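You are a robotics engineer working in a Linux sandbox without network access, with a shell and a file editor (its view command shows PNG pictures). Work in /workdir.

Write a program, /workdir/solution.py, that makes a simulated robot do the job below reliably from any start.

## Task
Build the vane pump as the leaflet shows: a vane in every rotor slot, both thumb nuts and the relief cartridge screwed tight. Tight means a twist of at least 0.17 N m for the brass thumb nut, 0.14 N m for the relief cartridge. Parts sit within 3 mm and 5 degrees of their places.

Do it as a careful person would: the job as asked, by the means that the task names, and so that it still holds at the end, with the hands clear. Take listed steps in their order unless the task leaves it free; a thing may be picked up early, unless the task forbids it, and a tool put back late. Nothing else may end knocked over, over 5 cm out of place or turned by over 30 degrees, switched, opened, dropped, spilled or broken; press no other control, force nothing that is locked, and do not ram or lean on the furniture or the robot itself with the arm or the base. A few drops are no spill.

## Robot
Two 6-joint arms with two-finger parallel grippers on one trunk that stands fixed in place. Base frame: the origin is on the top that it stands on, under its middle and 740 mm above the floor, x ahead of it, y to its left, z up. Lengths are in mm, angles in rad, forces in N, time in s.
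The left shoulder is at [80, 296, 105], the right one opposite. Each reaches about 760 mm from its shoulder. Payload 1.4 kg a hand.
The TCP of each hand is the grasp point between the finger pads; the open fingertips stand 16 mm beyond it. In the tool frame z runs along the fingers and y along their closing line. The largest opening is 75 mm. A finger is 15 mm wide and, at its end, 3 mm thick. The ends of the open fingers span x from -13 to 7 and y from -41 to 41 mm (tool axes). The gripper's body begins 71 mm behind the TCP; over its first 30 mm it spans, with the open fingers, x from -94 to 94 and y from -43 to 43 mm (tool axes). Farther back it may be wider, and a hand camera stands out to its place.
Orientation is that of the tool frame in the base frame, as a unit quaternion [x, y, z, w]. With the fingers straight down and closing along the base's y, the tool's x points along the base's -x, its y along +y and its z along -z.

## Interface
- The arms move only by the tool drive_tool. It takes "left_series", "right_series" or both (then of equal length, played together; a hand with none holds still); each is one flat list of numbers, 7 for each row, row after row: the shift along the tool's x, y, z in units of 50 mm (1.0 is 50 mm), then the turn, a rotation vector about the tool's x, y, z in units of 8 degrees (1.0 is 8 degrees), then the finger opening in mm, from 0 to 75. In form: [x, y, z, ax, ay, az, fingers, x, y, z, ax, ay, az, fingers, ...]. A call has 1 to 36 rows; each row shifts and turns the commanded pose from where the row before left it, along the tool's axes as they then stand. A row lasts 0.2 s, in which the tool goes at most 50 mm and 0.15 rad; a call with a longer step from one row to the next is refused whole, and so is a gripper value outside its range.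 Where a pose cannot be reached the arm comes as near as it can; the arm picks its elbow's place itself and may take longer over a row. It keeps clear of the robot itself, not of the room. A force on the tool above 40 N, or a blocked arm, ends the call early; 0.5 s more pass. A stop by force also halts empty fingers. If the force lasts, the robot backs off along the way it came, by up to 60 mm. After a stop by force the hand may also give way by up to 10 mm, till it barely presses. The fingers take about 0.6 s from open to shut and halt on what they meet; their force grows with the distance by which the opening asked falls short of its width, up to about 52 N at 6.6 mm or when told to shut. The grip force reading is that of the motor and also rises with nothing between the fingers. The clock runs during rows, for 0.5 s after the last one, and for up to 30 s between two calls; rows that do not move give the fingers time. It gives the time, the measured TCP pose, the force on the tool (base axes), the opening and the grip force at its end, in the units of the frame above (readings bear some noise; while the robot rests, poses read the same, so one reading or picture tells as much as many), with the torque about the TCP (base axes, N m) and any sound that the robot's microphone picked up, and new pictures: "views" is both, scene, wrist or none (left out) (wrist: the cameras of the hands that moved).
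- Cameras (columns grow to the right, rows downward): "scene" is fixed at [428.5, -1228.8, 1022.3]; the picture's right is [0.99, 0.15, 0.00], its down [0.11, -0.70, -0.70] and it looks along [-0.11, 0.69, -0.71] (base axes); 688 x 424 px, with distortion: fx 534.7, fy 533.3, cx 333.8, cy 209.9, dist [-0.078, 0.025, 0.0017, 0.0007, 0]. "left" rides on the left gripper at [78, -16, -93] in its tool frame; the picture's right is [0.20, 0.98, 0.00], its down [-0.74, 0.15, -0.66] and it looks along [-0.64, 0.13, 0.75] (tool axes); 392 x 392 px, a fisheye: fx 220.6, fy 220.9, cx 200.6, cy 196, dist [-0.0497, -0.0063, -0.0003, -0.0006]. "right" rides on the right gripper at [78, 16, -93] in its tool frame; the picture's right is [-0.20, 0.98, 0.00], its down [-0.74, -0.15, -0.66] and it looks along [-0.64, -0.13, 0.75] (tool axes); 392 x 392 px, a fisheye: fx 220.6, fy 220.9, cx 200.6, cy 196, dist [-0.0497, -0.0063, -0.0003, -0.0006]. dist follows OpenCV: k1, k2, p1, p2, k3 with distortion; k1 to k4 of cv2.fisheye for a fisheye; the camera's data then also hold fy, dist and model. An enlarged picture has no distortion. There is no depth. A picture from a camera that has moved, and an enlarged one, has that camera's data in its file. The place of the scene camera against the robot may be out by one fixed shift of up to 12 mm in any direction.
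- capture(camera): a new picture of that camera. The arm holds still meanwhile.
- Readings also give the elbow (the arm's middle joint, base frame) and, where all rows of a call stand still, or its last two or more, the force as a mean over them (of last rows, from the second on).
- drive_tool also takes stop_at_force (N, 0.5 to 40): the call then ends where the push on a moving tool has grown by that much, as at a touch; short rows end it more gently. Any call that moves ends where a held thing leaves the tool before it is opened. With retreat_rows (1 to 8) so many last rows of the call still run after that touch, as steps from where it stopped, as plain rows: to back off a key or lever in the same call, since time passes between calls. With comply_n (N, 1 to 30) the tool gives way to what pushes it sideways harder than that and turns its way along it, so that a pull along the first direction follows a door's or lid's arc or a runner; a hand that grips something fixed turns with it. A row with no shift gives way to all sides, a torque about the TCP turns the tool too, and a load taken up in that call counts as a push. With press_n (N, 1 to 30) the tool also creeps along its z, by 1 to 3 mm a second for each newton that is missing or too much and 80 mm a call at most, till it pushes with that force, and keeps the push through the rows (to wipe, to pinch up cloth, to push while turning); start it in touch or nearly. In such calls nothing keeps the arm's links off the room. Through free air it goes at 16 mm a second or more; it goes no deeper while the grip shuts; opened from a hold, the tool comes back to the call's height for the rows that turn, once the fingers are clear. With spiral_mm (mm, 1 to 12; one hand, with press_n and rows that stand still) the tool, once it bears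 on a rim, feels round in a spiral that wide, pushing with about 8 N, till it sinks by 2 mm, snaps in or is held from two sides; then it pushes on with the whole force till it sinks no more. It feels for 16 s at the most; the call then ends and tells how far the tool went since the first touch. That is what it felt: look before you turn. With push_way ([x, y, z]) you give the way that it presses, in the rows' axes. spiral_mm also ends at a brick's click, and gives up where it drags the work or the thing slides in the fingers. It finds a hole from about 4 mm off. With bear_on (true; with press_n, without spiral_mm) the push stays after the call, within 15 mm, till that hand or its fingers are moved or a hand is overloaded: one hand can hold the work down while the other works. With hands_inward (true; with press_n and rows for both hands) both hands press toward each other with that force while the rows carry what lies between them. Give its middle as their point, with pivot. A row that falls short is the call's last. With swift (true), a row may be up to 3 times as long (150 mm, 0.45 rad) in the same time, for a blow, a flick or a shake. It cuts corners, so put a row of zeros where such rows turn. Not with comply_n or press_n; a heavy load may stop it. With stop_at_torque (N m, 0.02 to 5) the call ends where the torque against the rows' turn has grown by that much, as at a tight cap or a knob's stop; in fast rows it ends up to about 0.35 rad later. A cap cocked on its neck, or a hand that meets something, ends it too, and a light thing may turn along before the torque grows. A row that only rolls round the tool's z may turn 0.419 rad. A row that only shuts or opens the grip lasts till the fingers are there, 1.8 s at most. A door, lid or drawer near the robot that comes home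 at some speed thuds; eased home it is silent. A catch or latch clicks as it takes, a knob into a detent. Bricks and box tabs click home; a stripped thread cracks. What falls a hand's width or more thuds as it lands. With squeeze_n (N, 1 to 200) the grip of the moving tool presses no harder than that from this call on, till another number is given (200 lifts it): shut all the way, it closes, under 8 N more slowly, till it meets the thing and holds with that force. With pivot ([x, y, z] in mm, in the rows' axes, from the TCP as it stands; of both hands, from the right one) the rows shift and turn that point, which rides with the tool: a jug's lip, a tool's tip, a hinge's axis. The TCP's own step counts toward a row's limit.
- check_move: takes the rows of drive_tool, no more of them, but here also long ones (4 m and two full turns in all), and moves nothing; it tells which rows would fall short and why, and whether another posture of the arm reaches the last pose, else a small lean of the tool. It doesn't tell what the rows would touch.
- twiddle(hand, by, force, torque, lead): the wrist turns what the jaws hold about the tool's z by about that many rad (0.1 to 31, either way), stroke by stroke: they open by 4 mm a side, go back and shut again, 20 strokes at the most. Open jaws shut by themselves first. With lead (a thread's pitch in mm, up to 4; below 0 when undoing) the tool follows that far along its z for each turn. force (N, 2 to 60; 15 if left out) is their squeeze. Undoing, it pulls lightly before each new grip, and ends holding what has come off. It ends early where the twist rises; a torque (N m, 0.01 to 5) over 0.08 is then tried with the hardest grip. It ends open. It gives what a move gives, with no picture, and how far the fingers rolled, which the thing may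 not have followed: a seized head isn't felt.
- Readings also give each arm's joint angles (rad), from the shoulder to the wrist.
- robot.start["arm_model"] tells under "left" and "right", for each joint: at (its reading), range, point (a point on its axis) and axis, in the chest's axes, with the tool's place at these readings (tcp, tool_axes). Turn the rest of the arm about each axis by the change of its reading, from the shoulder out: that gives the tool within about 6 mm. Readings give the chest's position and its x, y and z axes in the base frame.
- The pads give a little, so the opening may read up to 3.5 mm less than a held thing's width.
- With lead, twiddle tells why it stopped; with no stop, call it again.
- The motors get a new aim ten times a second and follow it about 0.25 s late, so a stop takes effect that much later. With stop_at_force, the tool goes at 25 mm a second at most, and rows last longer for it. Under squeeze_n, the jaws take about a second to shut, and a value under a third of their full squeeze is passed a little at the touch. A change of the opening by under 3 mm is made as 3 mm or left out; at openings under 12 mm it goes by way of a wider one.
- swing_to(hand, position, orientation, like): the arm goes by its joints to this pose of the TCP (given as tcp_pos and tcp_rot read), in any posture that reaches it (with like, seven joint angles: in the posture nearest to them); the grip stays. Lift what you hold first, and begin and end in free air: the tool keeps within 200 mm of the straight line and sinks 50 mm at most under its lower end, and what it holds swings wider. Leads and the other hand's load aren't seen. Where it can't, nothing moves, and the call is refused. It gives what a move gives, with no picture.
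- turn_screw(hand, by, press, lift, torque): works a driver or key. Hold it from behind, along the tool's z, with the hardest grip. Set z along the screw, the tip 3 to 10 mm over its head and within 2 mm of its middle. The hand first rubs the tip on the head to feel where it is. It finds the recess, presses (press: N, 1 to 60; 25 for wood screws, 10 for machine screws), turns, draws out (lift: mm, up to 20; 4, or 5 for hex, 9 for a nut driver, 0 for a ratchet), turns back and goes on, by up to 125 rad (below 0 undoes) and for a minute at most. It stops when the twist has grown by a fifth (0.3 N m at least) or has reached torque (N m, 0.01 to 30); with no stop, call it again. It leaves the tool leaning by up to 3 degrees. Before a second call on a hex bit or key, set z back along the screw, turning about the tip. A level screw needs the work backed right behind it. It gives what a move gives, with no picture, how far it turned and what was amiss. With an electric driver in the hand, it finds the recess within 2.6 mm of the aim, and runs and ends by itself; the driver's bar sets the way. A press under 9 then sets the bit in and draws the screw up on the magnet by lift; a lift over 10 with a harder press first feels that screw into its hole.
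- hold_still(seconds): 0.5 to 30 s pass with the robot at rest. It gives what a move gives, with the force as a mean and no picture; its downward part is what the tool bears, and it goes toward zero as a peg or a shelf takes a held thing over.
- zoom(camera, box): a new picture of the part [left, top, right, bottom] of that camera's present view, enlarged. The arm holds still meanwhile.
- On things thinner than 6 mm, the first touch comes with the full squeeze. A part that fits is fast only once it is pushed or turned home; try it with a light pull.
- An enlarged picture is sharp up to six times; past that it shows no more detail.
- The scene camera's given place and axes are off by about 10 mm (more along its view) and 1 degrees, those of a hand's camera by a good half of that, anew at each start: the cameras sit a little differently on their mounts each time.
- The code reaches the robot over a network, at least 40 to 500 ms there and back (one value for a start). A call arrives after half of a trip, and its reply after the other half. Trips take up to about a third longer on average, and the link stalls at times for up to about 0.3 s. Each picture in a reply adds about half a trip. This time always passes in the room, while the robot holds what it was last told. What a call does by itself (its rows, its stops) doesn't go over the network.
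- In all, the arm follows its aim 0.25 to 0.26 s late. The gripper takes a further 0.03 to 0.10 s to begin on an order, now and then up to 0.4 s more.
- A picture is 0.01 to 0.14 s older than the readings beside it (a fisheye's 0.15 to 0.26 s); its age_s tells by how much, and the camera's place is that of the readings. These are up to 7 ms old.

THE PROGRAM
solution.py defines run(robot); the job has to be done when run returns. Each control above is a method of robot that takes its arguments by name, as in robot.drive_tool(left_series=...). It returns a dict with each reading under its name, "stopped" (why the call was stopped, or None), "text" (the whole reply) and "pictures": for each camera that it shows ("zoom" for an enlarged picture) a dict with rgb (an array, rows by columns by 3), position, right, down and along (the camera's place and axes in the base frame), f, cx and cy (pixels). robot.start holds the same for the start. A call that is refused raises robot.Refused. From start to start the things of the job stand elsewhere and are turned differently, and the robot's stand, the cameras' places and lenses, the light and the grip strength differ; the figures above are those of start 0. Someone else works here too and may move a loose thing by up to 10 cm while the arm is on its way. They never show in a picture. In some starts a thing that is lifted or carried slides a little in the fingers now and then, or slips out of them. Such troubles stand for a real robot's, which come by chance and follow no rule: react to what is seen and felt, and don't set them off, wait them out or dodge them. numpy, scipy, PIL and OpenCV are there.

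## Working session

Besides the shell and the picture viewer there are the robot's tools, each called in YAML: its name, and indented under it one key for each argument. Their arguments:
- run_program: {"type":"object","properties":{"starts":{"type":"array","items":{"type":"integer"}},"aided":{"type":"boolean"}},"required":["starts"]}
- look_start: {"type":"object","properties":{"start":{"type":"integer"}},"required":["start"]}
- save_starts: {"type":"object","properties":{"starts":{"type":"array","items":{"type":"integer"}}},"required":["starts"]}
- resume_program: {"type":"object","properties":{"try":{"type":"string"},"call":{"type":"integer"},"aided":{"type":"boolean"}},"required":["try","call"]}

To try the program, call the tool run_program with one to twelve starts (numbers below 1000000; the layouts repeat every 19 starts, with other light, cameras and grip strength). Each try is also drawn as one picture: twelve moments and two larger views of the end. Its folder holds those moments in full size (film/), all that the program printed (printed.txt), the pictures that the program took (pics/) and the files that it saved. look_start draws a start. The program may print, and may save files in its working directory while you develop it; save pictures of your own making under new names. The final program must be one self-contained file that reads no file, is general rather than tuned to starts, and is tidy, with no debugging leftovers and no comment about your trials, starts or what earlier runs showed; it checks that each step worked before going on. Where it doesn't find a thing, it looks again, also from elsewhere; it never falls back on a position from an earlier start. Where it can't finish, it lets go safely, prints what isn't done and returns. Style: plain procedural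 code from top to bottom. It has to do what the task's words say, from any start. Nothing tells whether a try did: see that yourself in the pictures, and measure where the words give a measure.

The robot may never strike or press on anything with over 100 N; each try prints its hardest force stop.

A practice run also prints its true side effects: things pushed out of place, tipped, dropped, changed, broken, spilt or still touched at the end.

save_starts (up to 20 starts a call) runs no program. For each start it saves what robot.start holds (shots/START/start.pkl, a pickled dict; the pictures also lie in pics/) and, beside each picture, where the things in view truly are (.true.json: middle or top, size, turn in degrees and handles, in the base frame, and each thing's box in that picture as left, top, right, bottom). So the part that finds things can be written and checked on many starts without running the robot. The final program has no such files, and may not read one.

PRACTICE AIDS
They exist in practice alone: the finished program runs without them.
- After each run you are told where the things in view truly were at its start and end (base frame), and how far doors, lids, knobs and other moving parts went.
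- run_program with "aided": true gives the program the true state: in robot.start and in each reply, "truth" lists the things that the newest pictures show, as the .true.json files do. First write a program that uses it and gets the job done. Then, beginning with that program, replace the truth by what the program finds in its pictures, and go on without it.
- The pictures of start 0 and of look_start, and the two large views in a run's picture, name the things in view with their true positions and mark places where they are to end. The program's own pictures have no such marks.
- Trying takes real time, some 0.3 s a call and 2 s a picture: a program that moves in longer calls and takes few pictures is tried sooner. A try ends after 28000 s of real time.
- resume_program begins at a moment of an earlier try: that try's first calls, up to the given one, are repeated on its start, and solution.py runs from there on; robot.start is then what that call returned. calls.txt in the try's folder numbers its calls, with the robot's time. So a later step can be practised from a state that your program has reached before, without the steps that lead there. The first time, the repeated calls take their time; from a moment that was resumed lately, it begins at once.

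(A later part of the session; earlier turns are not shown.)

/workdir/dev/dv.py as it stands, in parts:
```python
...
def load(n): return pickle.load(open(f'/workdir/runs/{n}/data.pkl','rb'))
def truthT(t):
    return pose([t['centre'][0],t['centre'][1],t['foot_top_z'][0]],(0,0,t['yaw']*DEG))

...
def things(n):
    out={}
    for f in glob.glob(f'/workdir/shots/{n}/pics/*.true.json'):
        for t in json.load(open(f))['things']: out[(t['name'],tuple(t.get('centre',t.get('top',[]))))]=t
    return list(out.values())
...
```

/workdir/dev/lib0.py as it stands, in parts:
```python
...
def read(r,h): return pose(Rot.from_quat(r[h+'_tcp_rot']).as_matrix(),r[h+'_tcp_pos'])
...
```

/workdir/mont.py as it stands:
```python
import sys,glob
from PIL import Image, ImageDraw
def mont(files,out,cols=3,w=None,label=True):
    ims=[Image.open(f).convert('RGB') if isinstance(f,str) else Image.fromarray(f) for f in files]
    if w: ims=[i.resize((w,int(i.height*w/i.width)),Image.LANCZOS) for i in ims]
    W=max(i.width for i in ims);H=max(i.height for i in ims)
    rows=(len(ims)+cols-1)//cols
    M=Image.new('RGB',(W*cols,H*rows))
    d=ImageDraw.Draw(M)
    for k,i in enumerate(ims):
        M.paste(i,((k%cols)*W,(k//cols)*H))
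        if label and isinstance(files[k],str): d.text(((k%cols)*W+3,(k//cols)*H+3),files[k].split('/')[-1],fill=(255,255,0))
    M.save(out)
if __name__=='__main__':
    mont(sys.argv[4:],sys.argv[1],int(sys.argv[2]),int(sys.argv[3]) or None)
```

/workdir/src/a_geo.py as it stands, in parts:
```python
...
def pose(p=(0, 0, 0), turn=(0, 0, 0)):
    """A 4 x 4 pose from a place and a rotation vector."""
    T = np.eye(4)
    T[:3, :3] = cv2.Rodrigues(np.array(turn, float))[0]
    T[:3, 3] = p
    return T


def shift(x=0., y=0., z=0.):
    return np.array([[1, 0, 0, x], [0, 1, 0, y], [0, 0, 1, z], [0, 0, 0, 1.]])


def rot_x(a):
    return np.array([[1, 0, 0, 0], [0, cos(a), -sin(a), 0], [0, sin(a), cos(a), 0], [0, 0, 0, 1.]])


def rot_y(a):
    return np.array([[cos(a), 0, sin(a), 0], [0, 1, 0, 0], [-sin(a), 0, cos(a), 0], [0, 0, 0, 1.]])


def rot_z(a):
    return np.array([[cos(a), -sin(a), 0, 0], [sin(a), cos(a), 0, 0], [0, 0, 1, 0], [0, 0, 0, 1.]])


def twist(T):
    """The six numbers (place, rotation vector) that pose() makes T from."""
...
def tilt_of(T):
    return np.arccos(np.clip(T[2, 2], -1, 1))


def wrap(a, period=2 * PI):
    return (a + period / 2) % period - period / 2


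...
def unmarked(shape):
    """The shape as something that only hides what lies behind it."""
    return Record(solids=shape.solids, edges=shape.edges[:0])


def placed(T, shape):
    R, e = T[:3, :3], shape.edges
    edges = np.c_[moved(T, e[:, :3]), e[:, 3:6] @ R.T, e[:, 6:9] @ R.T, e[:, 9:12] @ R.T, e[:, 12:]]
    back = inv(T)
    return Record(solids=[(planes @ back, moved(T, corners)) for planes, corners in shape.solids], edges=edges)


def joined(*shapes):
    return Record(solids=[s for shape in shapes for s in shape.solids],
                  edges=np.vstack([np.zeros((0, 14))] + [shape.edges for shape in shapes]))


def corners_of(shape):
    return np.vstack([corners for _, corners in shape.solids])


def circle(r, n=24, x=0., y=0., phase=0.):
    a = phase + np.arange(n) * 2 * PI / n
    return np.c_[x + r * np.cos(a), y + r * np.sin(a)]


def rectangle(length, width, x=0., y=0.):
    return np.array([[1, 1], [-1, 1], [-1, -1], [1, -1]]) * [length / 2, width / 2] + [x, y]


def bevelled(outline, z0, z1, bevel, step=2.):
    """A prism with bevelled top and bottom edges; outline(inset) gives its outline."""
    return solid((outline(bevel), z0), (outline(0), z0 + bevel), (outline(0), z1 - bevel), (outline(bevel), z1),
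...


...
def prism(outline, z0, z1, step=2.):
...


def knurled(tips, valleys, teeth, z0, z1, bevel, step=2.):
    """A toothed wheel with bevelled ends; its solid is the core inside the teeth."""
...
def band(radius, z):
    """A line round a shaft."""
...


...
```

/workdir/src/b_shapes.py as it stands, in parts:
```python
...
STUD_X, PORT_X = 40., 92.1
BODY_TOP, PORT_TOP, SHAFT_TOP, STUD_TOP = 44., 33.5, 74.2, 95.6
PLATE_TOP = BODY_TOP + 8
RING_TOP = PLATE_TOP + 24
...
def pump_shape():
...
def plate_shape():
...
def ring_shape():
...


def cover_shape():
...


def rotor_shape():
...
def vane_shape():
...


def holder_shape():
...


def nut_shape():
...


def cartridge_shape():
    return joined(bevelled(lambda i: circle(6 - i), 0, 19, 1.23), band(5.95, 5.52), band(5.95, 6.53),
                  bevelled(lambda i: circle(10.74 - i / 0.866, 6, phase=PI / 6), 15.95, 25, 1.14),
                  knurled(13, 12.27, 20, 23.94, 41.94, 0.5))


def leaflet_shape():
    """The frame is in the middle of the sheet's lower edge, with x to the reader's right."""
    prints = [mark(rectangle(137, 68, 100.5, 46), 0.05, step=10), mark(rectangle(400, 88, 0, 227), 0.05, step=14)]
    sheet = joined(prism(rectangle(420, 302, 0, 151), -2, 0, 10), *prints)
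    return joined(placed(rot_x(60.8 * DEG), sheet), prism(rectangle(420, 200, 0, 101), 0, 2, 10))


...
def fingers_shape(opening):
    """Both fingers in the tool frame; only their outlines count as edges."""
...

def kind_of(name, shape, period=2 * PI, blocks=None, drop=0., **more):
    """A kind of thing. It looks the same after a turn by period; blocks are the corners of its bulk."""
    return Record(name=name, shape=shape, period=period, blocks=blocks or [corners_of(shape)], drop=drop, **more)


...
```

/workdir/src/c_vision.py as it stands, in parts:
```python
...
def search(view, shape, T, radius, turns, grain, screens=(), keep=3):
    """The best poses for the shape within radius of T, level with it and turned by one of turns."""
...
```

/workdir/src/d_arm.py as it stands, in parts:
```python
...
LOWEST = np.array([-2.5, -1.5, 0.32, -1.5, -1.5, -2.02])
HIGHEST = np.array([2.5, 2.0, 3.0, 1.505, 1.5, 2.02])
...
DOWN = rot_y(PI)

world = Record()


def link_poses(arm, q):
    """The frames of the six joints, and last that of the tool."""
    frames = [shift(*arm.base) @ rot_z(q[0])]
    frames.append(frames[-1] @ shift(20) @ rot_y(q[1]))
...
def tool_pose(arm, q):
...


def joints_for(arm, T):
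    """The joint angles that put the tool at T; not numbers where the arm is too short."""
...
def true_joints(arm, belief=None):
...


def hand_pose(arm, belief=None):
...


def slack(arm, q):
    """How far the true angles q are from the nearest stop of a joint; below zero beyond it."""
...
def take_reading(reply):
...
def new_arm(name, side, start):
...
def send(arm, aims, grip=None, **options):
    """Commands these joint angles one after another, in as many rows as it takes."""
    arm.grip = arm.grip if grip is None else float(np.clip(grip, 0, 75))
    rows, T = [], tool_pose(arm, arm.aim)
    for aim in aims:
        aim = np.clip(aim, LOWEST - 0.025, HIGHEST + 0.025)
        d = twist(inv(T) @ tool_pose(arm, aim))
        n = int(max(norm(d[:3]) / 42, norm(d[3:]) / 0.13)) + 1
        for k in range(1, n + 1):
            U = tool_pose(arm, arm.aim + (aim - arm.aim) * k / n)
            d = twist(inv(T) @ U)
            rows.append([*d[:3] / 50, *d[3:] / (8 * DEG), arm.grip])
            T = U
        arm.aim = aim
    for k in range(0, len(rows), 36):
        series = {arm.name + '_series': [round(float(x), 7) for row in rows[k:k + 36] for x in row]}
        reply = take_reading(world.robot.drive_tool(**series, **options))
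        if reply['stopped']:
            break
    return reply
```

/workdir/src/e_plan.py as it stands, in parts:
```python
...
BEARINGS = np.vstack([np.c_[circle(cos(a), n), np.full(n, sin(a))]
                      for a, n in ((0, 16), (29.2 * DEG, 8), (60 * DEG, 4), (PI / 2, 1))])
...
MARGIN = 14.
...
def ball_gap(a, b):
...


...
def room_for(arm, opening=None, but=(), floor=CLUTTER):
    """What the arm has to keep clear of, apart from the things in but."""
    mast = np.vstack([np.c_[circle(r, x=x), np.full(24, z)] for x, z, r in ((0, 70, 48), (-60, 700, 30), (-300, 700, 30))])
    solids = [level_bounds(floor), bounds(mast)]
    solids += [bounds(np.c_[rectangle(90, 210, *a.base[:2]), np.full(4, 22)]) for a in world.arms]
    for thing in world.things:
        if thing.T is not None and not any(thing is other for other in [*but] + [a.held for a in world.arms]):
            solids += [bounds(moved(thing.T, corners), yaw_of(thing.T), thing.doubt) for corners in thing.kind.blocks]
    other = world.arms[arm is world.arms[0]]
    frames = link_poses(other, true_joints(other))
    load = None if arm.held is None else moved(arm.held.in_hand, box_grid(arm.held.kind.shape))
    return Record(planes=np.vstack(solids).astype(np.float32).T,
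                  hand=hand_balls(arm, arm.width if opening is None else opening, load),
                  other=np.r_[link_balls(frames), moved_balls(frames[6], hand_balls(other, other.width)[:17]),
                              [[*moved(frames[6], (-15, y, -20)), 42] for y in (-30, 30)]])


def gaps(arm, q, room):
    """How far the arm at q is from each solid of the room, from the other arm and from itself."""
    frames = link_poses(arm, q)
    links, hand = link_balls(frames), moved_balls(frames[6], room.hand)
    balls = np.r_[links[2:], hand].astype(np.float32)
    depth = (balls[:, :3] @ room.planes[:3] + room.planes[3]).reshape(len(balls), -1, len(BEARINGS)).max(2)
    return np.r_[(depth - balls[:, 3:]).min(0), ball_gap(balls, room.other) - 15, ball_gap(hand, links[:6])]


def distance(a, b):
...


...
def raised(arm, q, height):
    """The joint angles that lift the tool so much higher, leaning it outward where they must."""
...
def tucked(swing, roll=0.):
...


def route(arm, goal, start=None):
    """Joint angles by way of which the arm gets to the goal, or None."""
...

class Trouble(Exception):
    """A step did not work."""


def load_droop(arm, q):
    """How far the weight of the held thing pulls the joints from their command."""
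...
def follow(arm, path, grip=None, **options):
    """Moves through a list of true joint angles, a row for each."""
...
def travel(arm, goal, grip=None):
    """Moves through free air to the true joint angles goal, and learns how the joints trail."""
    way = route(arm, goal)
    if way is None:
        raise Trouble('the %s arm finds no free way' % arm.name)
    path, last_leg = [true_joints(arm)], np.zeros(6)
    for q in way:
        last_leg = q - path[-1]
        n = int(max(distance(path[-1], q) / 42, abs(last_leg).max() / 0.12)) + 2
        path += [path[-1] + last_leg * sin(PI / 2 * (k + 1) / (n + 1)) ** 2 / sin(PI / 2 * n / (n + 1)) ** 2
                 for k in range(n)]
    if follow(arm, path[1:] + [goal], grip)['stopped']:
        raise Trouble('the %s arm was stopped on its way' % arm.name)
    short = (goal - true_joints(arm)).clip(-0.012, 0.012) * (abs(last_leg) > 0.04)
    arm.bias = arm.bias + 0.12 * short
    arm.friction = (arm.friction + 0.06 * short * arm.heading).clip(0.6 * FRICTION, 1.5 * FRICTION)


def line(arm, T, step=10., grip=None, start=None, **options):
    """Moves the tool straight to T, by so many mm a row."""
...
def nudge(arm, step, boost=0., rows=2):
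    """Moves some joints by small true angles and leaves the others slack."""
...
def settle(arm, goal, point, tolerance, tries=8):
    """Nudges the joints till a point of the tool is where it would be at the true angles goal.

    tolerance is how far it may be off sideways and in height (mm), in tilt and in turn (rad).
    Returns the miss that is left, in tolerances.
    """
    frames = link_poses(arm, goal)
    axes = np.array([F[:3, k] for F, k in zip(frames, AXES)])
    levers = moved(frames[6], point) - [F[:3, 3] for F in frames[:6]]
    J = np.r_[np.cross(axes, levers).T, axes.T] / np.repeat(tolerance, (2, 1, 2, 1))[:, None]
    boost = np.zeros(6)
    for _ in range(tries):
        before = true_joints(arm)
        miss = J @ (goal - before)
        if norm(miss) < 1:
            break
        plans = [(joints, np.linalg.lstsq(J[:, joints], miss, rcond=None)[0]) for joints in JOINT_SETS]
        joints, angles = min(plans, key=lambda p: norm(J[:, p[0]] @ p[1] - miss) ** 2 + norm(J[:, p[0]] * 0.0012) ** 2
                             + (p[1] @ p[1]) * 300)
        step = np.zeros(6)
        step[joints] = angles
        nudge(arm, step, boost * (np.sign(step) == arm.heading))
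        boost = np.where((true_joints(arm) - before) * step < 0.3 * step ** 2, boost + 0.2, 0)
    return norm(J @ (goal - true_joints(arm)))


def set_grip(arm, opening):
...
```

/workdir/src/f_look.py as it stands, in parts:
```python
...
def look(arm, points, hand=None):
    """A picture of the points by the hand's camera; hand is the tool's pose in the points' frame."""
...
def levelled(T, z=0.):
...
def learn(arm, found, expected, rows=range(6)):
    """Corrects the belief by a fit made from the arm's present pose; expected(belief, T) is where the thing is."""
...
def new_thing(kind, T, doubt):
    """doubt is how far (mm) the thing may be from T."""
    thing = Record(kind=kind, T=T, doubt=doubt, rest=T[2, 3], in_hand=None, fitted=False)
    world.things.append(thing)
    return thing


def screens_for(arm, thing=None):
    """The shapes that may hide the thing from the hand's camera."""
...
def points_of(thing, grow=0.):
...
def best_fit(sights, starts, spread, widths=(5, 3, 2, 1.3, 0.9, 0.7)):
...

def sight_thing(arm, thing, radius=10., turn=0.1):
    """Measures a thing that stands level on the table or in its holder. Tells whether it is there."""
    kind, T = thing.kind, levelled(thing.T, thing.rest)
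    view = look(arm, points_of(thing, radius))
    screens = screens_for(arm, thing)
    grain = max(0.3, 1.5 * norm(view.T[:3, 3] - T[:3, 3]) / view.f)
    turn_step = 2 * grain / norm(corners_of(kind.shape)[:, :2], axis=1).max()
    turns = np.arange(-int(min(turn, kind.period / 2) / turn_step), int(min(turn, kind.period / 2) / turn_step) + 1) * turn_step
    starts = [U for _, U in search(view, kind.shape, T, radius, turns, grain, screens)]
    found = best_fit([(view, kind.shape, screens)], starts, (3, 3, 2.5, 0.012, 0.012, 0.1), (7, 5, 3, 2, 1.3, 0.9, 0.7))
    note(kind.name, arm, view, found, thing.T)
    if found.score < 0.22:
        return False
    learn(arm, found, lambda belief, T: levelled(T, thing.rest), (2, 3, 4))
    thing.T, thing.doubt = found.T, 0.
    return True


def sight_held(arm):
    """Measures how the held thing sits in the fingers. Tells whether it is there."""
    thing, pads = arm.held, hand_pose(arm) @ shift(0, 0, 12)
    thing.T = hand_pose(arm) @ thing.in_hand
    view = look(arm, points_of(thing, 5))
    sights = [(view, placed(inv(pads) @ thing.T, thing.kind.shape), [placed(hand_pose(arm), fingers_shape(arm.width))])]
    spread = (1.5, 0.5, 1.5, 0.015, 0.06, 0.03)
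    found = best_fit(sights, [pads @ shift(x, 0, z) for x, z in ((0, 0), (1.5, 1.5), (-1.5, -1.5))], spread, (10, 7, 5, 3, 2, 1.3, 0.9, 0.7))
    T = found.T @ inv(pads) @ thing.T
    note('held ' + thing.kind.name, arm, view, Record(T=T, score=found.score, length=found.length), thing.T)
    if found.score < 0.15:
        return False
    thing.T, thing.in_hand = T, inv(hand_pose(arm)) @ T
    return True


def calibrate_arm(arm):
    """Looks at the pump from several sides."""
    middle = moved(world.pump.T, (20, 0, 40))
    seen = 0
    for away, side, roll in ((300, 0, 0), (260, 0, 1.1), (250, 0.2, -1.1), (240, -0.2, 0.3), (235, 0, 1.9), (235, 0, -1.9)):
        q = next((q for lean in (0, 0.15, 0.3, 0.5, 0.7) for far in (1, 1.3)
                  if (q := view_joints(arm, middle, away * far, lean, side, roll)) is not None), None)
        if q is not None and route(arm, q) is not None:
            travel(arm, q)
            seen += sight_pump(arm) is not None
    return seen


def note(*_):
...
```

View /workdir/v/a.png

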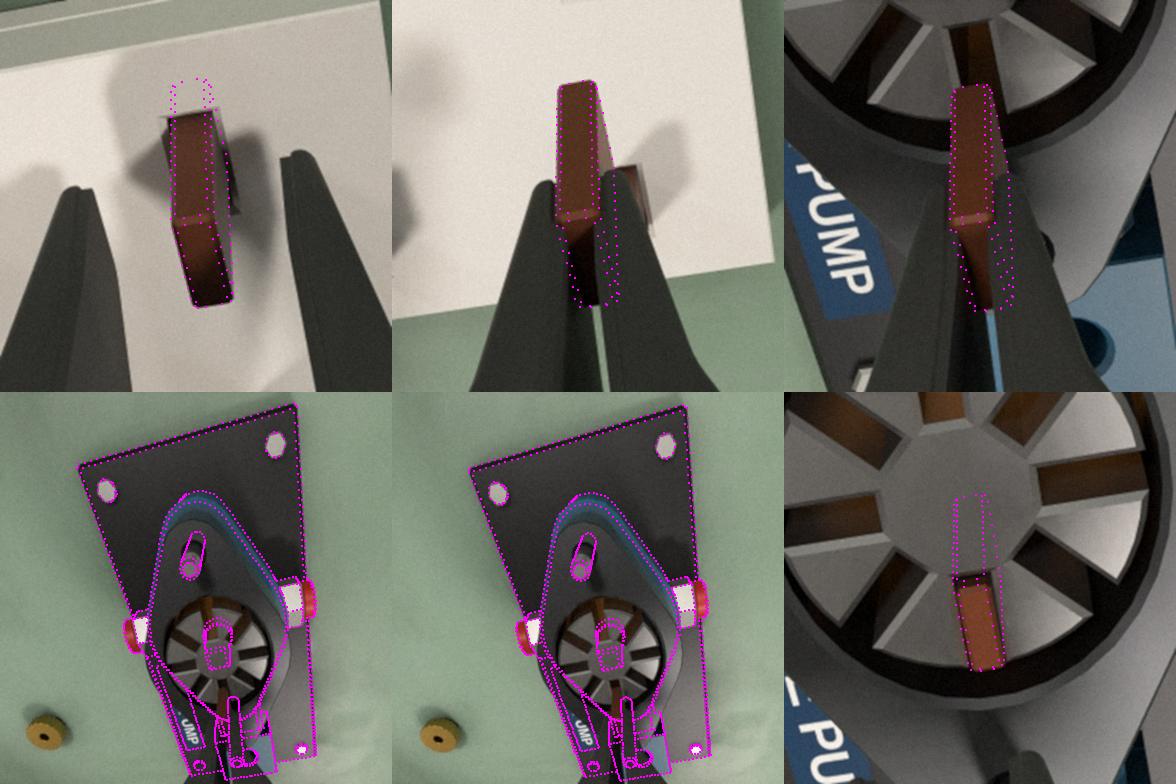

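```bash
cd /workdir; python - <<'E'
import re
def sub(f,a,b,cnt=1):
    s=open(f).read();assert a in s,(f,a);open(f,'w').write(s.replace(a,b,cnt))
# shapes
s=open('src/b_shapes.py').read()
i=s.index('def cartridge_shape');j=s.index('def leaflet_shape')
s=s[:i]+'''def cartridge_shape():
    return joined(bevelled(lambda i: circle(6 - i), 0, 19, 1.23), band(5.95, 5.52), band(5.95, 6.53),
                  unmarked(prism(circle(10), 16, 24)), knurled(13, 12.27, 20, 23.94, 41.94, 0.5))


'''+s[j:]
i=s.index('def kind_of')
s=s[:i]+'''def kind_of(name, shape, period=2 * PI, **more):
    """A kind of thing. It looks the same after a turn by period; blocks are the corners of its bulk."""
    return Record(**{**dict(name=name, shape=shape, period=period, blocks=[corners_of(shape)], drop=0., rest=0.,
                            spins=[np.eye(4)], upright=None, radius=norm(corners_of(shape)[:, :2], axis=1).max()), **more})


def lying(kind, turned, **more):
    """The same kind of thing on its side; turned takes it there."""
    shape = placed(turned, kind.shape)
    return kind_of(kind.name, shape, upright=kind, turned=turned, weight=kind.weight, drop=kind.drop,
                   rest=-corners_of(shape)[:, 2].min(), **more)


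PUMP = kind_of('pump body', pump_shape())
PUMP.blocks = [corners for _, corners in PUMP.shape.solids if corners[:, 2].max() > 11 or np.ptp(corners[:, 0]) > 50]
LEAFLET = kind_of('leaflet', leaflet_shape())
HOLDER = kind_of('vane holder', holder_shape(), PI)
# A part weighs weight (N). It is gripped with the fingertips at the height tip of its frame, closing
# along its y turned by one of turns, where it is width wide. spins are turns that shift its teeth.
FLANKS = np.array([0, 11.25, -11.25, 22.5, -22.5, 180, 191.25, 168.75, 202.5, 157.5]) * DEG
PLATE = kind_of('port plate', plate_shape(), PI, weight=2.4, tip=2., turns=FLANKS, width=60)
ROTOR = kind_of('rotor', rotor_shape(), PI / 4, weight=1.8, tip=8., turns=(np.arange(8) + 0.5) * PI / 4, width=42)
RING = kind_of('cam ring', ring_shape(), PI, weight=3.7, tip=7., turns=FLANKS, width=60)
VANE = kind_of('vane', vane_shape(), PI, weight=0., tip=15., turns=(0, PI), width=4, drop=11.)
COVER = kind_of('cover', cover_shape(), PI, weight=0.6, tip=3., turns=FLANKS, width=60)
NUT = kind_of('thumb nut', nut_shape(), PI / 12, weight=0.4, tip=3.5, turns=np.arange(12) * PI / 6, width=25,
              spins=[rot_z(a * DEG) for a in (0, 5, -5)])
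CARTRIDGE = kind_of('relief cartridge', cartridge_shape(), PI / 10, weight=0.8, tip=28., turns=np.arange(10) * PI / 5,
                    width=26, spins=[rot_z(a * DEG) for a in (0, 6, -6)])
LYING_CARTRIDGE = lying(CARTRIDGE, rot_y(PI / 2) @ shift(0, 0, -33), tip=-7., turns=(0, PI), width=26,
                        spins=[rot_x(a * DEG) for a in (0, 6, -6)])
'''
open('src/b_shapes.py','w').write(s)
# arm
sub('src/d_arm.py','''world = Record()
''','''world = Record()


class Trouble(Exception):
    """A step did not work."""
''')
sub('src/d_arm.py','''        if reply['stopped']:
            break
    return reply''','''        if reply['stopped']:
            anchor(arm)
            raise Trouble('the %s arm was stopped: %s' % (arm.name, reply['stopped']))
    return reply


def anchor(arm):
    """Sets the command to where the arm is, for the robot changes it at a stop and in its own motions."""
    arm.aim = arm.read.clip(LOWEST, HIGHEST)
    T = tool_pose(arm, arm.aim)
    try:
        world.robot.swing_to(hand=arm.name, position=T[:3, 3].tolist(), like=world.reply[arm.name + '_joint angles'],
                             orientation=Rotation.from_matrix(T[:3, :3]).as_quat().tolist())
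    except world.robot.Refused:
        pass
    take_reading(world.robot.hold_still(seconds=0.5))''')
sub('src/e_plan.py','''class Trouble(Exception):
    """A step did not work."""


''','')
sub('src/e_plan.py',"rectangle(90, 210, *a.base[:2]), np.full(4, 22)]","rectangle(100, 220, *a.base[:2]), np.full(4, 26)]")
sub('src/e_plan.py',"ball_gap(balls, room.other) - 15, ball_gap(hand, links[:6])]","ball_gap(balls, room.other) - 40, ball_gap(hand, links[:6]) - 5]")
sub('src/e_plan.py','''    if follow(arm, path[1:] + [goal], grip)['stopped']:
        raise Trouble('the %s arm was stopped on its way' % arm.name)
''','''    follow(arm, path[1:] + [goal], grip)
    if abs(arm.read - arm.aim + load_droop(arm, goal) * -1).max() > 0.06:
        anchor(arm)
        raise Trouble('the %s arm fell short' % arm.name)
'''.replace(" + load_droop(arm, goal) * -1"," - load_droop(arm, goal)"))
sub('src/e_plan.py','''        if norm(miss) < 1:
            break
''','''        if norm(miss) < 1:
            break
        if norm(miss) > 25:
            raise Trouble('the %s hand is far from where it was sent' % arm.name)
''')
E
cat > src/h_hand.py <<'E'


# ---------------------------------------------------------------- taking hold and letting go
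# A grasp is the tool's pose in the frame of the thing.

HOVER = 45.
TILTS = np.array([0, 10, -10, 20, -20, 28, -28, 35, -35, 40, -40, 44, -44]) * DEG


def opening_for(kind, spare):
    return min(75., max(13., kind.width + 2 * spare))


def grasps_of(kind, tilts):
    """Grasps, each with a price for being tilted or off the thing's middle line."""
    for turn, tilt in product(kind.turns, tilts):
        G = shift(0, 0, kind.tip + 5.7 * abs(sin(tilt))) @ rot_z(turn) @ DOWN @ rot_y(tilt) @ shift(0, 0, -16)
        yield G, 0.3 * (tilt != 0) + (abs(wrap(turn, PI)) if kind.turns is FLANKS else 0)


def strain(arm, poses):
    """A price for the postures that these tool poses call for; None if one is out of reach."""
    price = 0
    for T in poses:
        q = joints_for(arm, T) if T[2, 2] < -0.5 else [np.nan]
        spare = slack(arm, q)
        if spare < 0.012:
            return None
        price = max(price, 0.1 * abs(q[5]) + 6 * max(0, 0.06 - spare) + max(0, 0.7 - q[2]) + 2 * (PI - tilt_of(T)))
    return price


def is_clear(arm, poses, room, least):
    """Whether the arm clears the table at these tool poses, and all else by least."""
    for T in poses:
        gap = gaps(arm, joints_for(arm, T), room)
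        if gap[0] < 0.3 or gap[1:].min() < least:
            return False
    return True


def pick_poses(T):
    return [T, T @ shift(0, 0, -15), T @ shift(0, 0, -HOVER), shift(0, 0, 14) @ T]


def carries(arm, thing, T, seats, rise, tilts=TILTS, least=0.5):
    """Grasps and seats, the best first, for taking the thing at T and lowering it from rise onto the seat."""
    kind, options = thing.kind, []
    at_pick = room_for(arm, opening_for(kind, 7), [thing, thing.holder], 0)
    at_seat = room_for(arm, opening_for(kind, 4), [thing], 0)
    for G, price in grasps_of(kind, tilts):
        take = strain(arm, pick_poses(T @ G))
        if take is not None and is_clear(arm, pick_poses(T @ G), at_pick, 3):
            puts = [(strain(arm, [seat @ G, shift(0, 0, rise) @ seat @ G]), seat) for seat in seats]
            options += [(price + take + put, G, seat) for put, seat in puts if put is not None]
    for price, G, seat in sorted(options, key=lambda option: option[0]):
        if is_clear(arm, [shift(0, 0, h) @ seat @ G for h in np.linspace(kind.drop, rise, 4)], at_seat, least):
            yield Record(price=price, G=G, seat=seat)


def park(arm):
    """Draws the arm in and turns it away from the other."""
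    for swing in (0.5, 0.9, 0.1, 1.3):
        q = tucked(arm.side * swing)
        if distance(q, true_joints(arm)) < 25:
            return
        if gaps(arm, q, room_for(arm)).min() > MARGIN and route(arm, q) is not None:
            return travel(arm, q)


def holds(arm):
    return abs(arm.width - arm.held.kind.width + 1) < min(3., 0.6 * arm.held.kind.width)


def pick(arm, thing, G):
    """Takes the thing by the grasp G and lifts it."""
    kind = thing.kind
    travel(arm, joints_for(arm, thing.T @ G @ shift(0, 0, -HOVER)), opening_for(kind, 7))
    sight_or_lose(arm, thing, 8 + thing.doubt)
    T = thing.T @ G
    line(arm, T @ shift(0, 0, -22), 12)
    line(arm, shift(0, 0, 2) @ T, 7, start=T @ shift(0, 0, -22))
    sight_or_lose(arm, thing, 4, 0.04)
    T = thing.T @ G
    miss = settle(arm, joints_for(arm, T), (0, 0, 14), (1.3, 0.9, 0.025, 0.025))
    if miss > 3:
        raise Trouble('the fingers did not get round the ' + kind.name)
    set_grip(arm, 0)
    in_hand = inv(hand_pose(arm)) @ thing.T
    note('picked', kind.name, 'miss %.1f' % miss, twist(in_hand @ G), 'width', arm.width, world.reply[arm.name + '_gripper_force'])
    thing.in_hand, thing.holder, arm.held = shift(0, -in_hand[1, 3]) @ in_hand, None, thing
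    if not holds(arm):
        raise Trouble('the fingers did not close on the ' + kind.name)
    line(arm, shift(0, 0, 14) @ T, 5)
    line(arm, shift(0, 0, 8) @ T @ shift(0, 0, -HOVER), 15)
    sight_held(arm)


def let_go(arm, rise):
    """Opens the fingers a little and draws them up and away."""
    thing = arm.held
    thing.T, arm.held = hand_pose(arm) @ thing.in_hand, None
    send(arm, [arm.read + arm.bias])
    set_grip(arm, opening_for(thing.kind, 4))
    line(arm, tool_pose(arm, raised(arm, true_joints(arm), rise)), 8)


def height_over(arm, seat):
    return (hand_pose(arm) @ arm.held.in_hand)[2, 3] - seat[2, 3]


def dip(arm, depth):
    """Lowers the tool by the shoulder alone, which leaves it in line."""
    reach = norm((hand_pose(arm) - shift(*arm.base))[:2, 3]) - 20
    return nudge(arm, np.array([0, depth / reach, 0, 0, 0, 0]), rows=4)


def line_up(arm, seat, height, gap, tolerance):
    """Brings the held thing to where a dip by gap leaves it so high over its seat."""
    T = shift(0, 0, height) @ seat @ inv(arm.held.in_hand)
    q = joints_for(arm, T)
    if slack(arm, q) < -0.01:
        raise Trouble('the seat of the %s is out of reach' % arm.held.kind.name)
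    q[1] -= gap / (norm(T[:2, 3] - arm.base[:2]) - 20)
    if distance(q, true_joints(arm)) > 9:
        line(arm, tool_pose(arm, q), 5)
    return settle(arm, q, arm.held.in_hand[:3, 3], tolerance)


def lower_to(arm, seat, height, step=5.):
    """Moves the held thing straight up or down to that height over its seat."""
    tool = seat @ inv(arm.held.in_hand)
    line(arm, shift(0, 0, height) @ tool, step, start=shift(0, 0, height_over(arm, seat)) @ tool)


def offer(arm, place, entry, tolerance):
    """Lines the held thing up over the seat that place() measures and dips it past the height entry."""
    seat = place()
    for _ in range(2):
        miss = line_up(arm, seat, entry, 3.5, tolerance)
        before, seat = seat, place()
        note('lined', 'miss %.1f' % miss, twist(inv(seat) @ hand_pose(arm) @ arm.held.in_hand), 'moved', twist(inv(before) @ seat))
        if norm((seat - before)[:2, 3]) < tolerance[0]:
            break
    dip(arm, height_over(arm, seat) - entry + 6)
    note('dipped', twist(inv(seat) @ hand_pose(arm) @ arm.held.in_hand), 'entry', entry, world.reply[arm.name + '_contact_force'])
    return seat


def set_down(arm, seat):
    """Puts the held thing on the table."""
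    thing = arm.held
    travel(arm, joints_for(arm, shift(0, 0, 30) @ seat @ inv(thing.in_hand)))
    sight_held(arm)
    lower_to(arm, seat, 8, 8)
    for _ in range(5):
        before = height_over(arm, seat)
        dip(arm, 6)
        if before - height_over(arm, seat) < 2.5:
            break
    note('set down', twist(inv(seat) @ hand_pose(arm) @ thing.in_hand))
    let_go(arm, 30)
    thing.rest, thing.doubt, thing.seen_by = thing.kind.rest, 3., arm


def free_spots(arm, thing):
    """Places on the table, well within this arm's reach, with room for the thing and the fingers."""
    room = room_for(arm, but=[thing])
    spots = [np.r_[arm.base[:2] + r * np.array([cos(a), -arm.side * sin(a)]), thing.kind.rest]
             for r in (230, 280, 330, 380) for a in np.arange(-50, 80, 10) * DEG]
    depth = (np.array(spots) @ room.planes[:3] + room.planes[3]).reshape(len(spots), -1, len(BEARINGS)).max(2)
    return [spot for spot, gap in zip(spots, depth[:, 1:].min(1)) if gap > thing.kind.radius + 24]


def plan_relay(arm, thing, seats, rise, tilts):
    """Which arm is to set the thing down where, so that this arm can take it from there to one of seats."""
    yaws = np.arange(0, thing.kind.period if thing.kind.period < PI else 2 * PI, PI / 8)
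    if thing.kind.period < PI:
        yaws = np.arange(0, 2 * PI, PI / 4)
    ends = [shift(*spot) @ rot_z(yaw) for spot in free_spots(arm, thing) for yaw in yaws]
    plans, onward = [], {}
    for mover in world.arms:
        for _, carry in zip(range(60), carries(mover, thing, thing.T, ends, 30, least=8)):
            key = carry.seat.tobytes()
            if key not in onward and len(plans) < 12 * (1 + (mover is world.arms[1])):
                onward[key] = next(carries(arm, thing, carry.seat, seats, rise, tilts), None)
                if onward[key]:
                    plans.append((carry.price + onward[key].price + 0.5 * (mover is not arm), mover, carry))
    return min(plans, key=lambda plan: plan[0], default=None)
E
python - <<'E'
def sub(f,a,b,cnt=1):
    s=open(f).read();assert a in s,(f,a);open(f,'w').write(s.replace(a,b,cnt))
f='/workdir/src/f_look.py'
sub(f,"rest=T[2, 3], in_hand=None, fitted=False)","rest=T[2, 3], in_hand=None, fitted=False, holder=None, seen_by=None)")
s=open(f).read()
i=s.index('def sight_thing');j=s.index('def calibrate_arm')
s=s[:i]+'''def sight_thing(arm, thing, radius=10., turn=0.1):
    """Measures a thing that stands level on the table or in its holder. Tells whether it is there."""
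    kind, T = thing.kind, levelled(thing.T, thing.T[2, 3] if thing.seen_by is arm else thing.rest)
    view = look(arm, points_of(thing, radius))
    screens = screens_for(arm, thing)
    grain = max(0.3, 1.5 * norm(view.T[:3, 3] - T[:3, 3]) / view.f)
    steps = int(min(turn, kind.period / 2) * kind.radius / (2 * grain))
    turns = np.arange(-steps, steps + 1) * 2 * grain / kind.radius
    starts = [U @ spin for _, U in search(view, kind.shape, T, radius, turns, grain, screens, 2) for spin in kind.spins]
    spread = (3, 3, 2.5, 0.1 if kind is LYING_CARTRIDGE else 0.012, 0.012, 0.1)
    found = best_fit([(view, kind.shape, screens)], starts, spread, (7, 5, 3, 2, 1.3, 0.9, 0.7))
    note(kind.name, arm, view, found, thing.T)
    if found.score < 0.22:
        return False
    if kind is LYING_CARTRIDGE:
        found.T = found.T @ rot_x(-np.arctan2(found.T[2, 1], found.T[2, 2]))
    learn(arm, found, lambda belief, T: levelled(T, thing.rest), (2, 4) if kind.upright else (2, 3, 4))
    thing.T, thing.doubt, thing.seen_by = found.T, 0., arm
    return True


def sight_or_lose(arm, thing, radius, turn=0.1):
    if not sight_thing(arm, thing, radius, turn):
        thing.doubt = 100.
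        raise Trouble('the %s is not where it was' % thing.kind.name)


def sight_held(arm):
    """Measures how the held thing sits in the fingers."""
    thing, pads = arm.held, hand_pose(arm) @ shift(0, 0, 12)
    thing.T = hand_pose(arm) @ thing.in_hand
    view = look(arm, points_of(thing, 5))
    fingers = [placed(hand_pose(arm), fingers_shape(arm.width))]
    fits = []
    for spin in thing.kind.spins:
        sights = [(view, placed(inv(pads) @ thing.T @ spin, thing.kind.shape), fingers)]
        fits.append(best_fit(sights, [pads @ shift(x, 0, z) for x, z in ((0, 0), (1.5, 1.5), (-1.5, -1.5))],
                             (1.5, 0.5, 1.5, 0.015, 0.06, 0.03), (10, 7, 5, 3, 2, 1.3, 0.9, 0.7)))
    found = max(fits, key=lambda found: found.score)
    T = found.T @ inv(pads) @ thing.T
    note('held ' + thing.kind.name, arm, view, Record(T=T, score=found.score, length=found.length), thing.T)
    if found.score < 0.15 or not holds(arm):
        raise Trouble('the %s does not sit in the fingers as it should' % thing.kind.name)
    thing.T, thing.in_hand = T, inv(hand_pose(arm)) @ T


'''+s[j:]
open(f,'w').write(s)
E
cat > dev/t20.py <<'E'
# offline feasibility of all carries
exec(open('/workdir/dev/dv.py').read())
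def setup(n):
    st=pickle.load(open(f'/workdir/shots/{n}/start.pkl','rb'))
    world.things=[];world.belief=np.zeros(21);world.arms=[new_arm('left',1,st),new_arm('right',-1,st)];take_reading(st)
    for a in world.arms: a.read=a.aim=tucked(a.side*.5);a.play*=0
    names={'plate':PLATE,'rotor':ROTOR,'cam ring':RING,'pump vane':VANE,'vane holder':HOLDER,'cover':COVER,'nut':NUT}
    for t in things(n):
        for key,kind in names.items():
            if key in t['name']: new_thing(kind,truthT(t),2)
        if t['name']=='relief cartridge': new_thing(LYING_CARTRIDGE,pose(t['centre'],(0,0,t['yaw']*DEG+PI))@shift(12),2)
    for t in world.things:
        if t.kind is VANE: t.holder=[h for h in world.things if h.kind is HOLDER][0]
if __name__=='__main__':
    print(set(t['name'] for n in range(19) for t in things(n)))
    print([t for t in things(7) if 'cartridge' in t['name'] or 'body' in t['name'] or 'leaf' in t['name']])
E
python dev/t20.py; python -c "
import pickle
print(pickle.load(open('/workdir/dev/pl.pkl','rb')))" | cut -c1-1500; ls shots
```

```text
{'vane holder', 'bronze port plate', 'slotted rotor', 'relief cartridge', 'brass thumb nut', 'leaflet', 'cartridge holder', 'clear pump cover', 'cam ring', 'pump vane'}
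[{'name': 'relief cartridge', 'centre': [669.0, -485.0, 13.0], 'size': [26.0, 26.0, 42.0], 'yaw': 26.0, 'tilt': 90, 'foot_top_z': [0.0, 26.0]}]
{0: (array([[ 7.17948854e-01,  6.96075504e-01, -5.32308546e-03,
         3.13946252e+02],
       [-6.96089065e-01,  7.17887075e-01, -9.90762488e-03,
        -1.77112619e+02],
       [-3.07508073e-03,  1.08185095e-02,  9.99936750e-01,
         1.14245438e+01],
       [ 0.00000000e+00,  0.00000000e+00,  0.00000000e+00,
         1.00000000e+00]]), array([[ 7.21267819e-01,  6.92597179e-01,  9.04883903e-03,
         4.78896130e+02],
       [-6.92649856e-01,  7.21255872e-01,  5.11316028e-03,
        -1.27925353e+02],
       [-2.98516790e-03, -9.95563501e-03,  9.99945986e-01,
         1.72771782e+01],
       [ 0.00000000e+00,  0.00000000e+00,  0.00000000e+00,
         1.00000000e+00]])), 1: (array([[ 2.64899550e-02,  9.99633146e-01, -5.64415150e-03,
         2.97820536e+02],
       [-9.99638739e-01,  2.64635778e-02, -4.69791387e-03,
        -3.16377007e+01],
       [-4.54682598e-03,  5.76656002e-03,  9.99973036e-01,
         6.48562329e+00],
       [ 0.00000000e+00,  0.00000000e+00,  0.00000000e+00,
         1.00000000e+00]]), array([[ 2.91058086e-02,  9.99575642e-01,  1.17790769e-03,
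         5.21068739e+02],
       [-9.99566979e-01,  2.91106147e-02, -4.29252602e-03,
        -2.70410253e+01],
       [-4.32499407e-03, -1.05246020e-03,  9.99990093e-01,
         3.76325232e+00],
       [ 0.00000000e+00,  0.00000000e+00,  0.00000000e+00,
         1.00000000e+00]])), 2: (array([[ 3.47594726e-03,  9.99959441e-01, -8.30863826e-03,
         2.94591345e+02],
       [-9.99993256e-01,  3.46597279e-03, -1.21459175e-03,
        -1.69753251e+02],
       [-1.18574497e-03,  8.31280409e-03,  9.99964745e-01,
        -3.84157419e+00],
       [ 0.00000000e+00,  0.00000000e+00,  0.00000000e+00,
         1.00000000e+00]]), array([[ 2.16693935e-03,  9.99992404e-01, -3.23972735e-03,
         5.20312729e+02],
       [-9.99996548e-01,  2.17173936e-03,  1.47882523e-03,
        -1.94643440e+02],
       [ 1.48584984e-03,  3.23651164e-03,  9.99993659e-01,
        -6.46367198e+00],
       [ 0.00000000e+00,  0.00000000e+00,  0.00000000e+00,
         1.00000000e+00]])), 3: (array([[ 7.20222643e-01,  6.93532013e-01, -1.71082345e-02,
         3.31188274e+02],
       [-6.93687776e-01,  7.20257441e-01, -5.14669272e-03,
        -1.81089186e+02],
       [ 8.75293706e-03,  1.55745378e-02,  9.99840397e-01,
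         7.15848572e+00],
       [ 0.00000000e+00,  0.00000000e+00,  0.00000000e+00,
         1.00000000e+00]]), array([[ 6.82698907e-01,  7.30696045e-01, -2.34369351e-03,
         4.37480018e+02],
       [-7.30654679e-01,  6.82688881e-01,  8.92366909e-03,
        -4.62470430e+01],
       [ 8.12050320e-03, -4.37974850e-03,  9.99957437e-01,
         7.91207446e+00],
       [ 0.00000000e+00,  0.00000000e+00,  0.00000000e+00,
         1.00000000e+00]])), 4: (array([[ 7.15054164e-01,  6.99022392e-01, -8.07693064e-03,
         3.27882573e+02],
       [-6.99032834e-01,  7.15087002e-01,  1.91757839e-03,
        -2.09345959e+02],
       [ 7.11613836e-03,  4.27486730e-03,  9.99965542e-01,
         4.52933042e+00],
       [ 0.00000000e+00,  0.00000000e+00,  0.00000000e+00,
         1.00000000e+00]]), array([[ 7.14628673e-01,  6.99498287e-01,  2.82937558e-03,
         4.96349976e+02],
       [-6.99485841e-01,  7.14575113e-01,  1.00978415e-02,
        -5.94387821e+01],
       [ 5.04162148e-03, -9.19531525e-03,  9.99945013e-01,
         6.83423654e+00],
       [ 0.00000000e+00,  0.00000000e+00,  0.00000000e+00,
         1.00000000e+00]])), 5: (array([[ 7.09303022e-01,  7.04803548e-01,  1.18819671e-02,
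         3.08680861e+02],
       [-7.04523005e-01,  7.09373141e-01, -2.09065159e-02,
        -9.69028138e+01],
       [-2.31637350e-02,  6.45793573e-03,  9.99710826e-01,
         1.82269698e+01],
       [ 0.00000000e+00,  0.00000000e+00,  0.00000000e+00,
         1.00000000e+00]]), array([[ 6.69335554e-01,  7.42308312e-01,  3.11172983e-02,
         4.62443308e+02],
       [-7.42482120e-01,  6.69820204e-01, -7.82277094e-03,
         5.56661889e+01],
       [-2.66499030e-02, -1.78679789e-02,  9.99485126e-01,
         2.29760696e+01],
       [ 0.00000000e+00,  0.00000000e+00,  0.00000000e+00,
         1.00000000e+00]])), 8: (array([[ 6.96757943e-01,  7.17303455e-01,  2.03028804e-03,
         3.27463037e+02],
       [-7.17264136e-01,  6.96683469e-01,  1.28180495e-02,
        -1.61555819e+02],
       [ 7.77996309e-03, -1.03873306e-02,  9.99915784e-01,
        -5.59011100e+00],
       [ 0.00000000e+00,  0.00000000e+00,  0.00000000e+00,
         1.00000000e+00]]), array([[ 6.71383516e-01,  7.40973696e-01,  1.42181471e-02,
         4.95281914e+02],
       [-7.41103573e-01,  6.71173553e-01,  1.70750103e-02,
         1.01337303e+01],
       [ 3.10928920e-03, -2.20010001e-02,  9.99753114e-01,
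        -2.57509864e+01],
       [ 0.00000000e+00,  0.00000000e+00,  0.00000000e+00,
         1.00000000e+00]])), 9: (array([[ 3.94800905e-03,  9.99991992e-01,  6.55677832e-04,
         2.87110117e+02],
       [-9.99954423e-01,  3.94215929e-03,  8.69541953e-03,
        -6.21598792e+01],
       [ 8.69276510e-03, -6.89977543e-04,  9.99961979e-01,
         3.97742233e+00],
       [ 0.00000000e+00,  0.00000000e+00,  0.00000000e+00,
         1.00000000e+00]]), array([[ 5.87010978e-03,  9.99961932e-01,  6.45571173e-03,
         5.12993547e+02],
       [-9.99934695e-01,  5.80640144e-03,  9.84337949e-03,
        -8.28250016e+01],
       [ 9.80552032e-03, -6.51307185e-03,  9.99930713e-01,
         2.29770672e-03],
       [ 0.00000000e+00,  0.00000000e+00,  0.00000000e+00,
         1.00000000e+00]])), 10: (array([[ 1.93588939e-02,  9.99796179e-01,  5.73003293e-03,
         2.97806535e+02],
       [-9.99807730e-01,  1.93405947e-02,  3.23191985e-03,
        -1.36175079e+02],
       [ 3.12043887e-03, -5.79149761e-03,  9.99978360e-01,
         7.05381409e+00],
       [ 0.00000000e+00,  0.00000000e+00,  0.00000000e+00,
         1.00000000e+00]]), array([[-1.15823777e-01,  9.93094841e-01,  1.86410838e-02,
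         4.86751982e+02],
       [-9.93266287e-01, -1.15852731e-01,  4.77251024e-04,
        -1.48525005e+02],
       [ 2.63357600e-03, -1.84602831e-02,  9.99826126e-01,
         6.48815459e+00],
       [ 0.00000000e+00,  0.00000000e+00,  0.00000000e+00,
         1.00000000e+00]])), 11: (array([[-6.95902647e-01,  7.18105866e-01, -6.59322569e-03,
         3.87976536e+02],
       [-7.18133630e-01, -6.95846650e-01,  9.02936610e-03,
         1.70909572e+02],
       [ 1.89616676e-03,  1.10183769e-02,  9.99937498e-01,
         7.44984156e+00],
       [ 0.00000000e+00,  0.00000000e+00,  0.00000000e+00,
         1.00000000e+00]]), array([[-7.00268095e-01,  7.13856004e-01, -5.84812767e-03,
         5.77017255e+02],
       [-7.13870257e-01, -7.00277789e-01,  5.23499796e-04,
         4.58979920e+01],
       [-3.72161044e-03,  4.54139461e-03,  9.99982763e-01,
         1.28769020e+01],
       [ 0.00000000e+00,  0.00000000e+00,  0.00000000e+00,
         1.00000000e+00]])), 12: (array([[ 7.12812569e-01,  7.01190730e-01, -1.51592273e-02,
         3.41943878e+02],
       [-7.01276087e-01,  7.12889647e-01, -4.48385217e-04,
        -1.16077330e+02],
       [ 1.04924527e-02,  1.09504182e-02,  9.99884992e-01,
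         1.89802335e+01],
       [ 0.00000000e+00,  0.00000000e+00,  0.00000000e+00,
         1.00000000e+00]]), array([[ 7.07173576e-01,  7.07038682e-01, -1.35498058e-03,
         4.79476217e+02],
       [-7.06888315e-01,  7.07060276e-01,  1.93565697e-02,
         2.35985960e+01],
       [ 1.46438965e-02, -1.27306347e-02,  9.99811726e-01,
         2.61829600e+01],
       [ 0.00000000e+00,  0.00000000e+00,  0.00000000e+00,
         1.00000000e+00]])), 13: (array([[ 7.10135660e-01,  7.04032294e-01,  6.77299750e-03,
         3.23804240e+02],
       [-7.03867871e-01,  7.10131662e-01, -1.68238766e-02,
        -9.73682206e+01],
       [-1.66542724e-02,  7.17993939e-03,  9.99835528e-01,
        -4.07758600e+00],
       [ 0.00000000e+00,  0.00000000e+00,  0.00000000e+00,
         1.00000000e+00]]), array([[ 7.10437950e-01,  7.03634037e-01,  1.33064283e-02,
         4.95032627e+02],
       [-7.03515140e-01,  7.10562532e-01, -1.29358326e-02,
         4.70540261e+01],
       [-1.85571415e-02, -1.71167383e-04,  9.99827787e-01,
         1.00771494e+00],
       [ 0.00000000e+00,  0.00000000e+00,  0.00000000e+00,
         1.00000000e+00]])), 15: (array([[ 7.00784546e-01,  7.13282957e-01, -1.13333044e-02,
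         3.25275236e+02],
       [-7.13372611e-01,  7.00712070e-01, -1.01050754e-02,
        -9.83637494e+01],
       [ 7.33605138e-04,  1.51663496e-02,  9.99884715e-01,
         3.70284763e+00],
       [ 0.00000000e+00,  0.00000000e+00,  0.00000000e+00,
         1.00000000e+00]]), array([[ 6.27498875e-01,  7.78617430e-01, -2.45474213e-04,
         4.83023886e+02],
       [-7.78617023e-01,  6.27498822e-01,  8.72267635e-04,
         2.98398784e+01],
       [ 8.33197564e-04, -3.56216558e-04,  9.99999589e-01,
         8.62008026e+00],
       [ 0.00000000e+00,  0.00000000e+00,  0.00000000e+00,
         1.00000000e+00]])), 17: (array([[ 7.10860946e-01,  7.03284419e-01, -8.23055866e-03,
         3.44227202e+02],
       [-7.03259861e-01,  7.10907052e-01,  6.06062615e-03,
        -2.02030911e+02],
       [ 1.01135061e-02,  1.47995910e-03,  9.99947762e-01,
        -3.53098047e-02],
       [ 0.00000000e+00,  0.00000000e+00,  0.00000000e+00,
         1.00000000e+00]]), array([[ 7.11134269e-01,  7.03047401e-01,  3.52195197e-03,
         5.14219493e+02],
       [-7.03009490e-01,  7.11020319e-01,  1.50918278e-02,
        -5.76329362e+01],
       [ 8.10609092e-03, -1.32082816e-02,  9.99879909e-01,
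         3.43098896e+00],
       [ 0.00000000e+00,  0.00000000e+00,  0.00000000e+00,
         1.00000000e+00]])), 18: (array([[ 7.04586003e-01,  7.09564331e-01, -8.77638491e-03,
         3.22466771e+02],
       [-7.09529949e-01,  7.04639587e-01,  7.09247422e-03,
        -1.95038510e+02],
       [ 1.12167550e-02,  1.22984988e-03,  9.99936334e-01,
         3.52440691e+00],
       [ 0.00000000e+00,  0.00000000e+00,  0.00000000e+00,
         1.00000000e+00]]), array([[ 7.13281961e-01,  7.00794465e-01, -1.07685410e-02,
         4.86082069e+02],
       [-7.00817200e-01,  7.13337745e-01,  2.12439679e-03,
        -4.85656055e+01],
       [ 9.17037224e-03,  6.03148482e-03,  9.99939761e-01,
         4.16301344e+00],
       [ 0.00000000e+00,  0.00000000e+00,  0.00000000e+00,
         1.00000000e+00]]))}
0
1
10
11
12
13
15
16
17
18
2
3
4
5
6
7
8
9
```

```bash
cd /workdir; python - <<'E'
def sub(f,a,b,cnt=1):
    s=open(f).read();assert a in s,(f,a);open(f,'w').write(s.replace(a,b,cnt))
sub('src/b_shapes.py',"spins=[np.eye(4)], upright=None, radius=norm(corners_of(shape)[:, :2], axis=1).max()), **more})","spins=[np.eye(4)], upright=None, turned=np.eye(4),\n                            radius=norm(corners_of(shape)[:, :2], axis=1).max()), **more})")
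sub('src/h_hand.py',"return settle(arm, q, arm.held.in_hand[:3, 3], tolerance)","return settle(arm, q, (arm.held.in_hand @ arm.held.kind.turned)[:3, 3], tolerance)")
sub('src/h_hand.py','''    yaws = np.arange(0, thing.kind.period if thing.kind.period < PI else 2 * PI, PI / 8)
    if thing.kind.period < PI:
        yaws = np.arange(0, 2 * PI, PI / 4)
''','''    yaws = np.arange(0, 2 * PI, PI / 4 if thing.kind.period < PI else PI / 8)
''')
E
cat > dev/t21.py <<'E'
exec(open('/workdir/dev/t20.py').read().split("if __name__")[0])
PL=pickle.load(open('/workdir/dev/pl.pkl','rb'))
PL[7]=(pose((322,-180,0),(0,0,-45*DEG)),pose((523,-108,0),(0,0,-36*DEG)))
PL[16]=PL[11]
def tl(G): return round(180-tilt_of(G)/DEG)
for n in ([int(a) for a in sys.argv[1:]] or sorted(PL)):
    setup(n);t0=time.time()
    P=levelled(PL[n][0]);world.pump=new_thing(PUMP,P,0);world.leaflet=new_thing(LEAFLET,levelled(PL[n][1]),12)
    arm=min(world.arms,key=lambda a:norm(a.base-P[:3,3]));out=[]
    def part(k): return [t for t in world.things if t.kind is k and not t.fitted]
    def go(thing,seats,entry,tilts=TILTS):
        seats=[P@S@inv(thing.kind.turned) for S in seats]
        c=next(carries(arm,thing,thing.T,seats,entry+12,tilts),None)
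        if c is None:
            r=plan_relay(arm,thing,seats,entry+12,tilts)
            if r is None: out.append(thing.kind.name[:4]+':NONE');thing.fitted=True;return
            c=next(carries(arm,thing,r[2].seat,seats,entry+12,tilts))
            out.append('%s:%s%d>%d'%(thing.kind.name.split()[-1][:4],r[1].name[0].upper(),tl(r[2].G),tl(c.G)))
        else: out.append('%s:%d'%(thing.kind.name.split()[-1][:4] if thing.kind is not VANE else 'v',tl(c.G)))
        thing.T=c.seat;thing.fitted=True;thing.doubt=0
    go(part(PLATE)[0],[shift(0,0,BODY_TOP)@rot_z(a) for a in (0,PI)],STUD_TOP-BODY_TOP)
    go(part(ROTOR)[0],[shift(0,0,PLATE_TOP)@rot_z(a*PI/2) for a in range(4)],SHAFT_TOP-PLATE_TOP)
    go(part(RING)[0],[shift(0,0,PLATE_TOP)@rot_z(a) for a in (0,PI)],STUD_TOP-PLATE_TOP)
    for k,v in enumerate(part(VANE)): go(v,[rot_z(k*PI/4)@shift(15.5,0,PLATE_TOP)@rot_z(a) for a in (0,PI)],24)
    go(part(COVER)[0],[shift(0,0,RING_TOP)@rot_z(a) for a in (0,PI)],STUD_TOP-RING_TOP)
    for x,t in zip((-40,40),part(NUT)): go(t,[shift(x,0,STUD_TOP-2)@rot_z(a*PI/6) for a in range(12)],2,(0,))
    go(part(LYING_CARTRIDGE)[0],[shift(PORT_X,0,PORT_TOP-5)@rot_z(a*PI/8) for a in range(16)],5)
    print(n,' '.join(out),'%.0fs'%(time.time()-t0),flush=True)
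E
python dev/t21.py
```

```text
Traceback (most recent call last):
  File "/workdir/dev/t21.py", line 7, in <module>
    setup(n);t0=time.time()
    ~~~~~^^^
  File "<string>", line 13, in setup
IndexError: list index out of range
```

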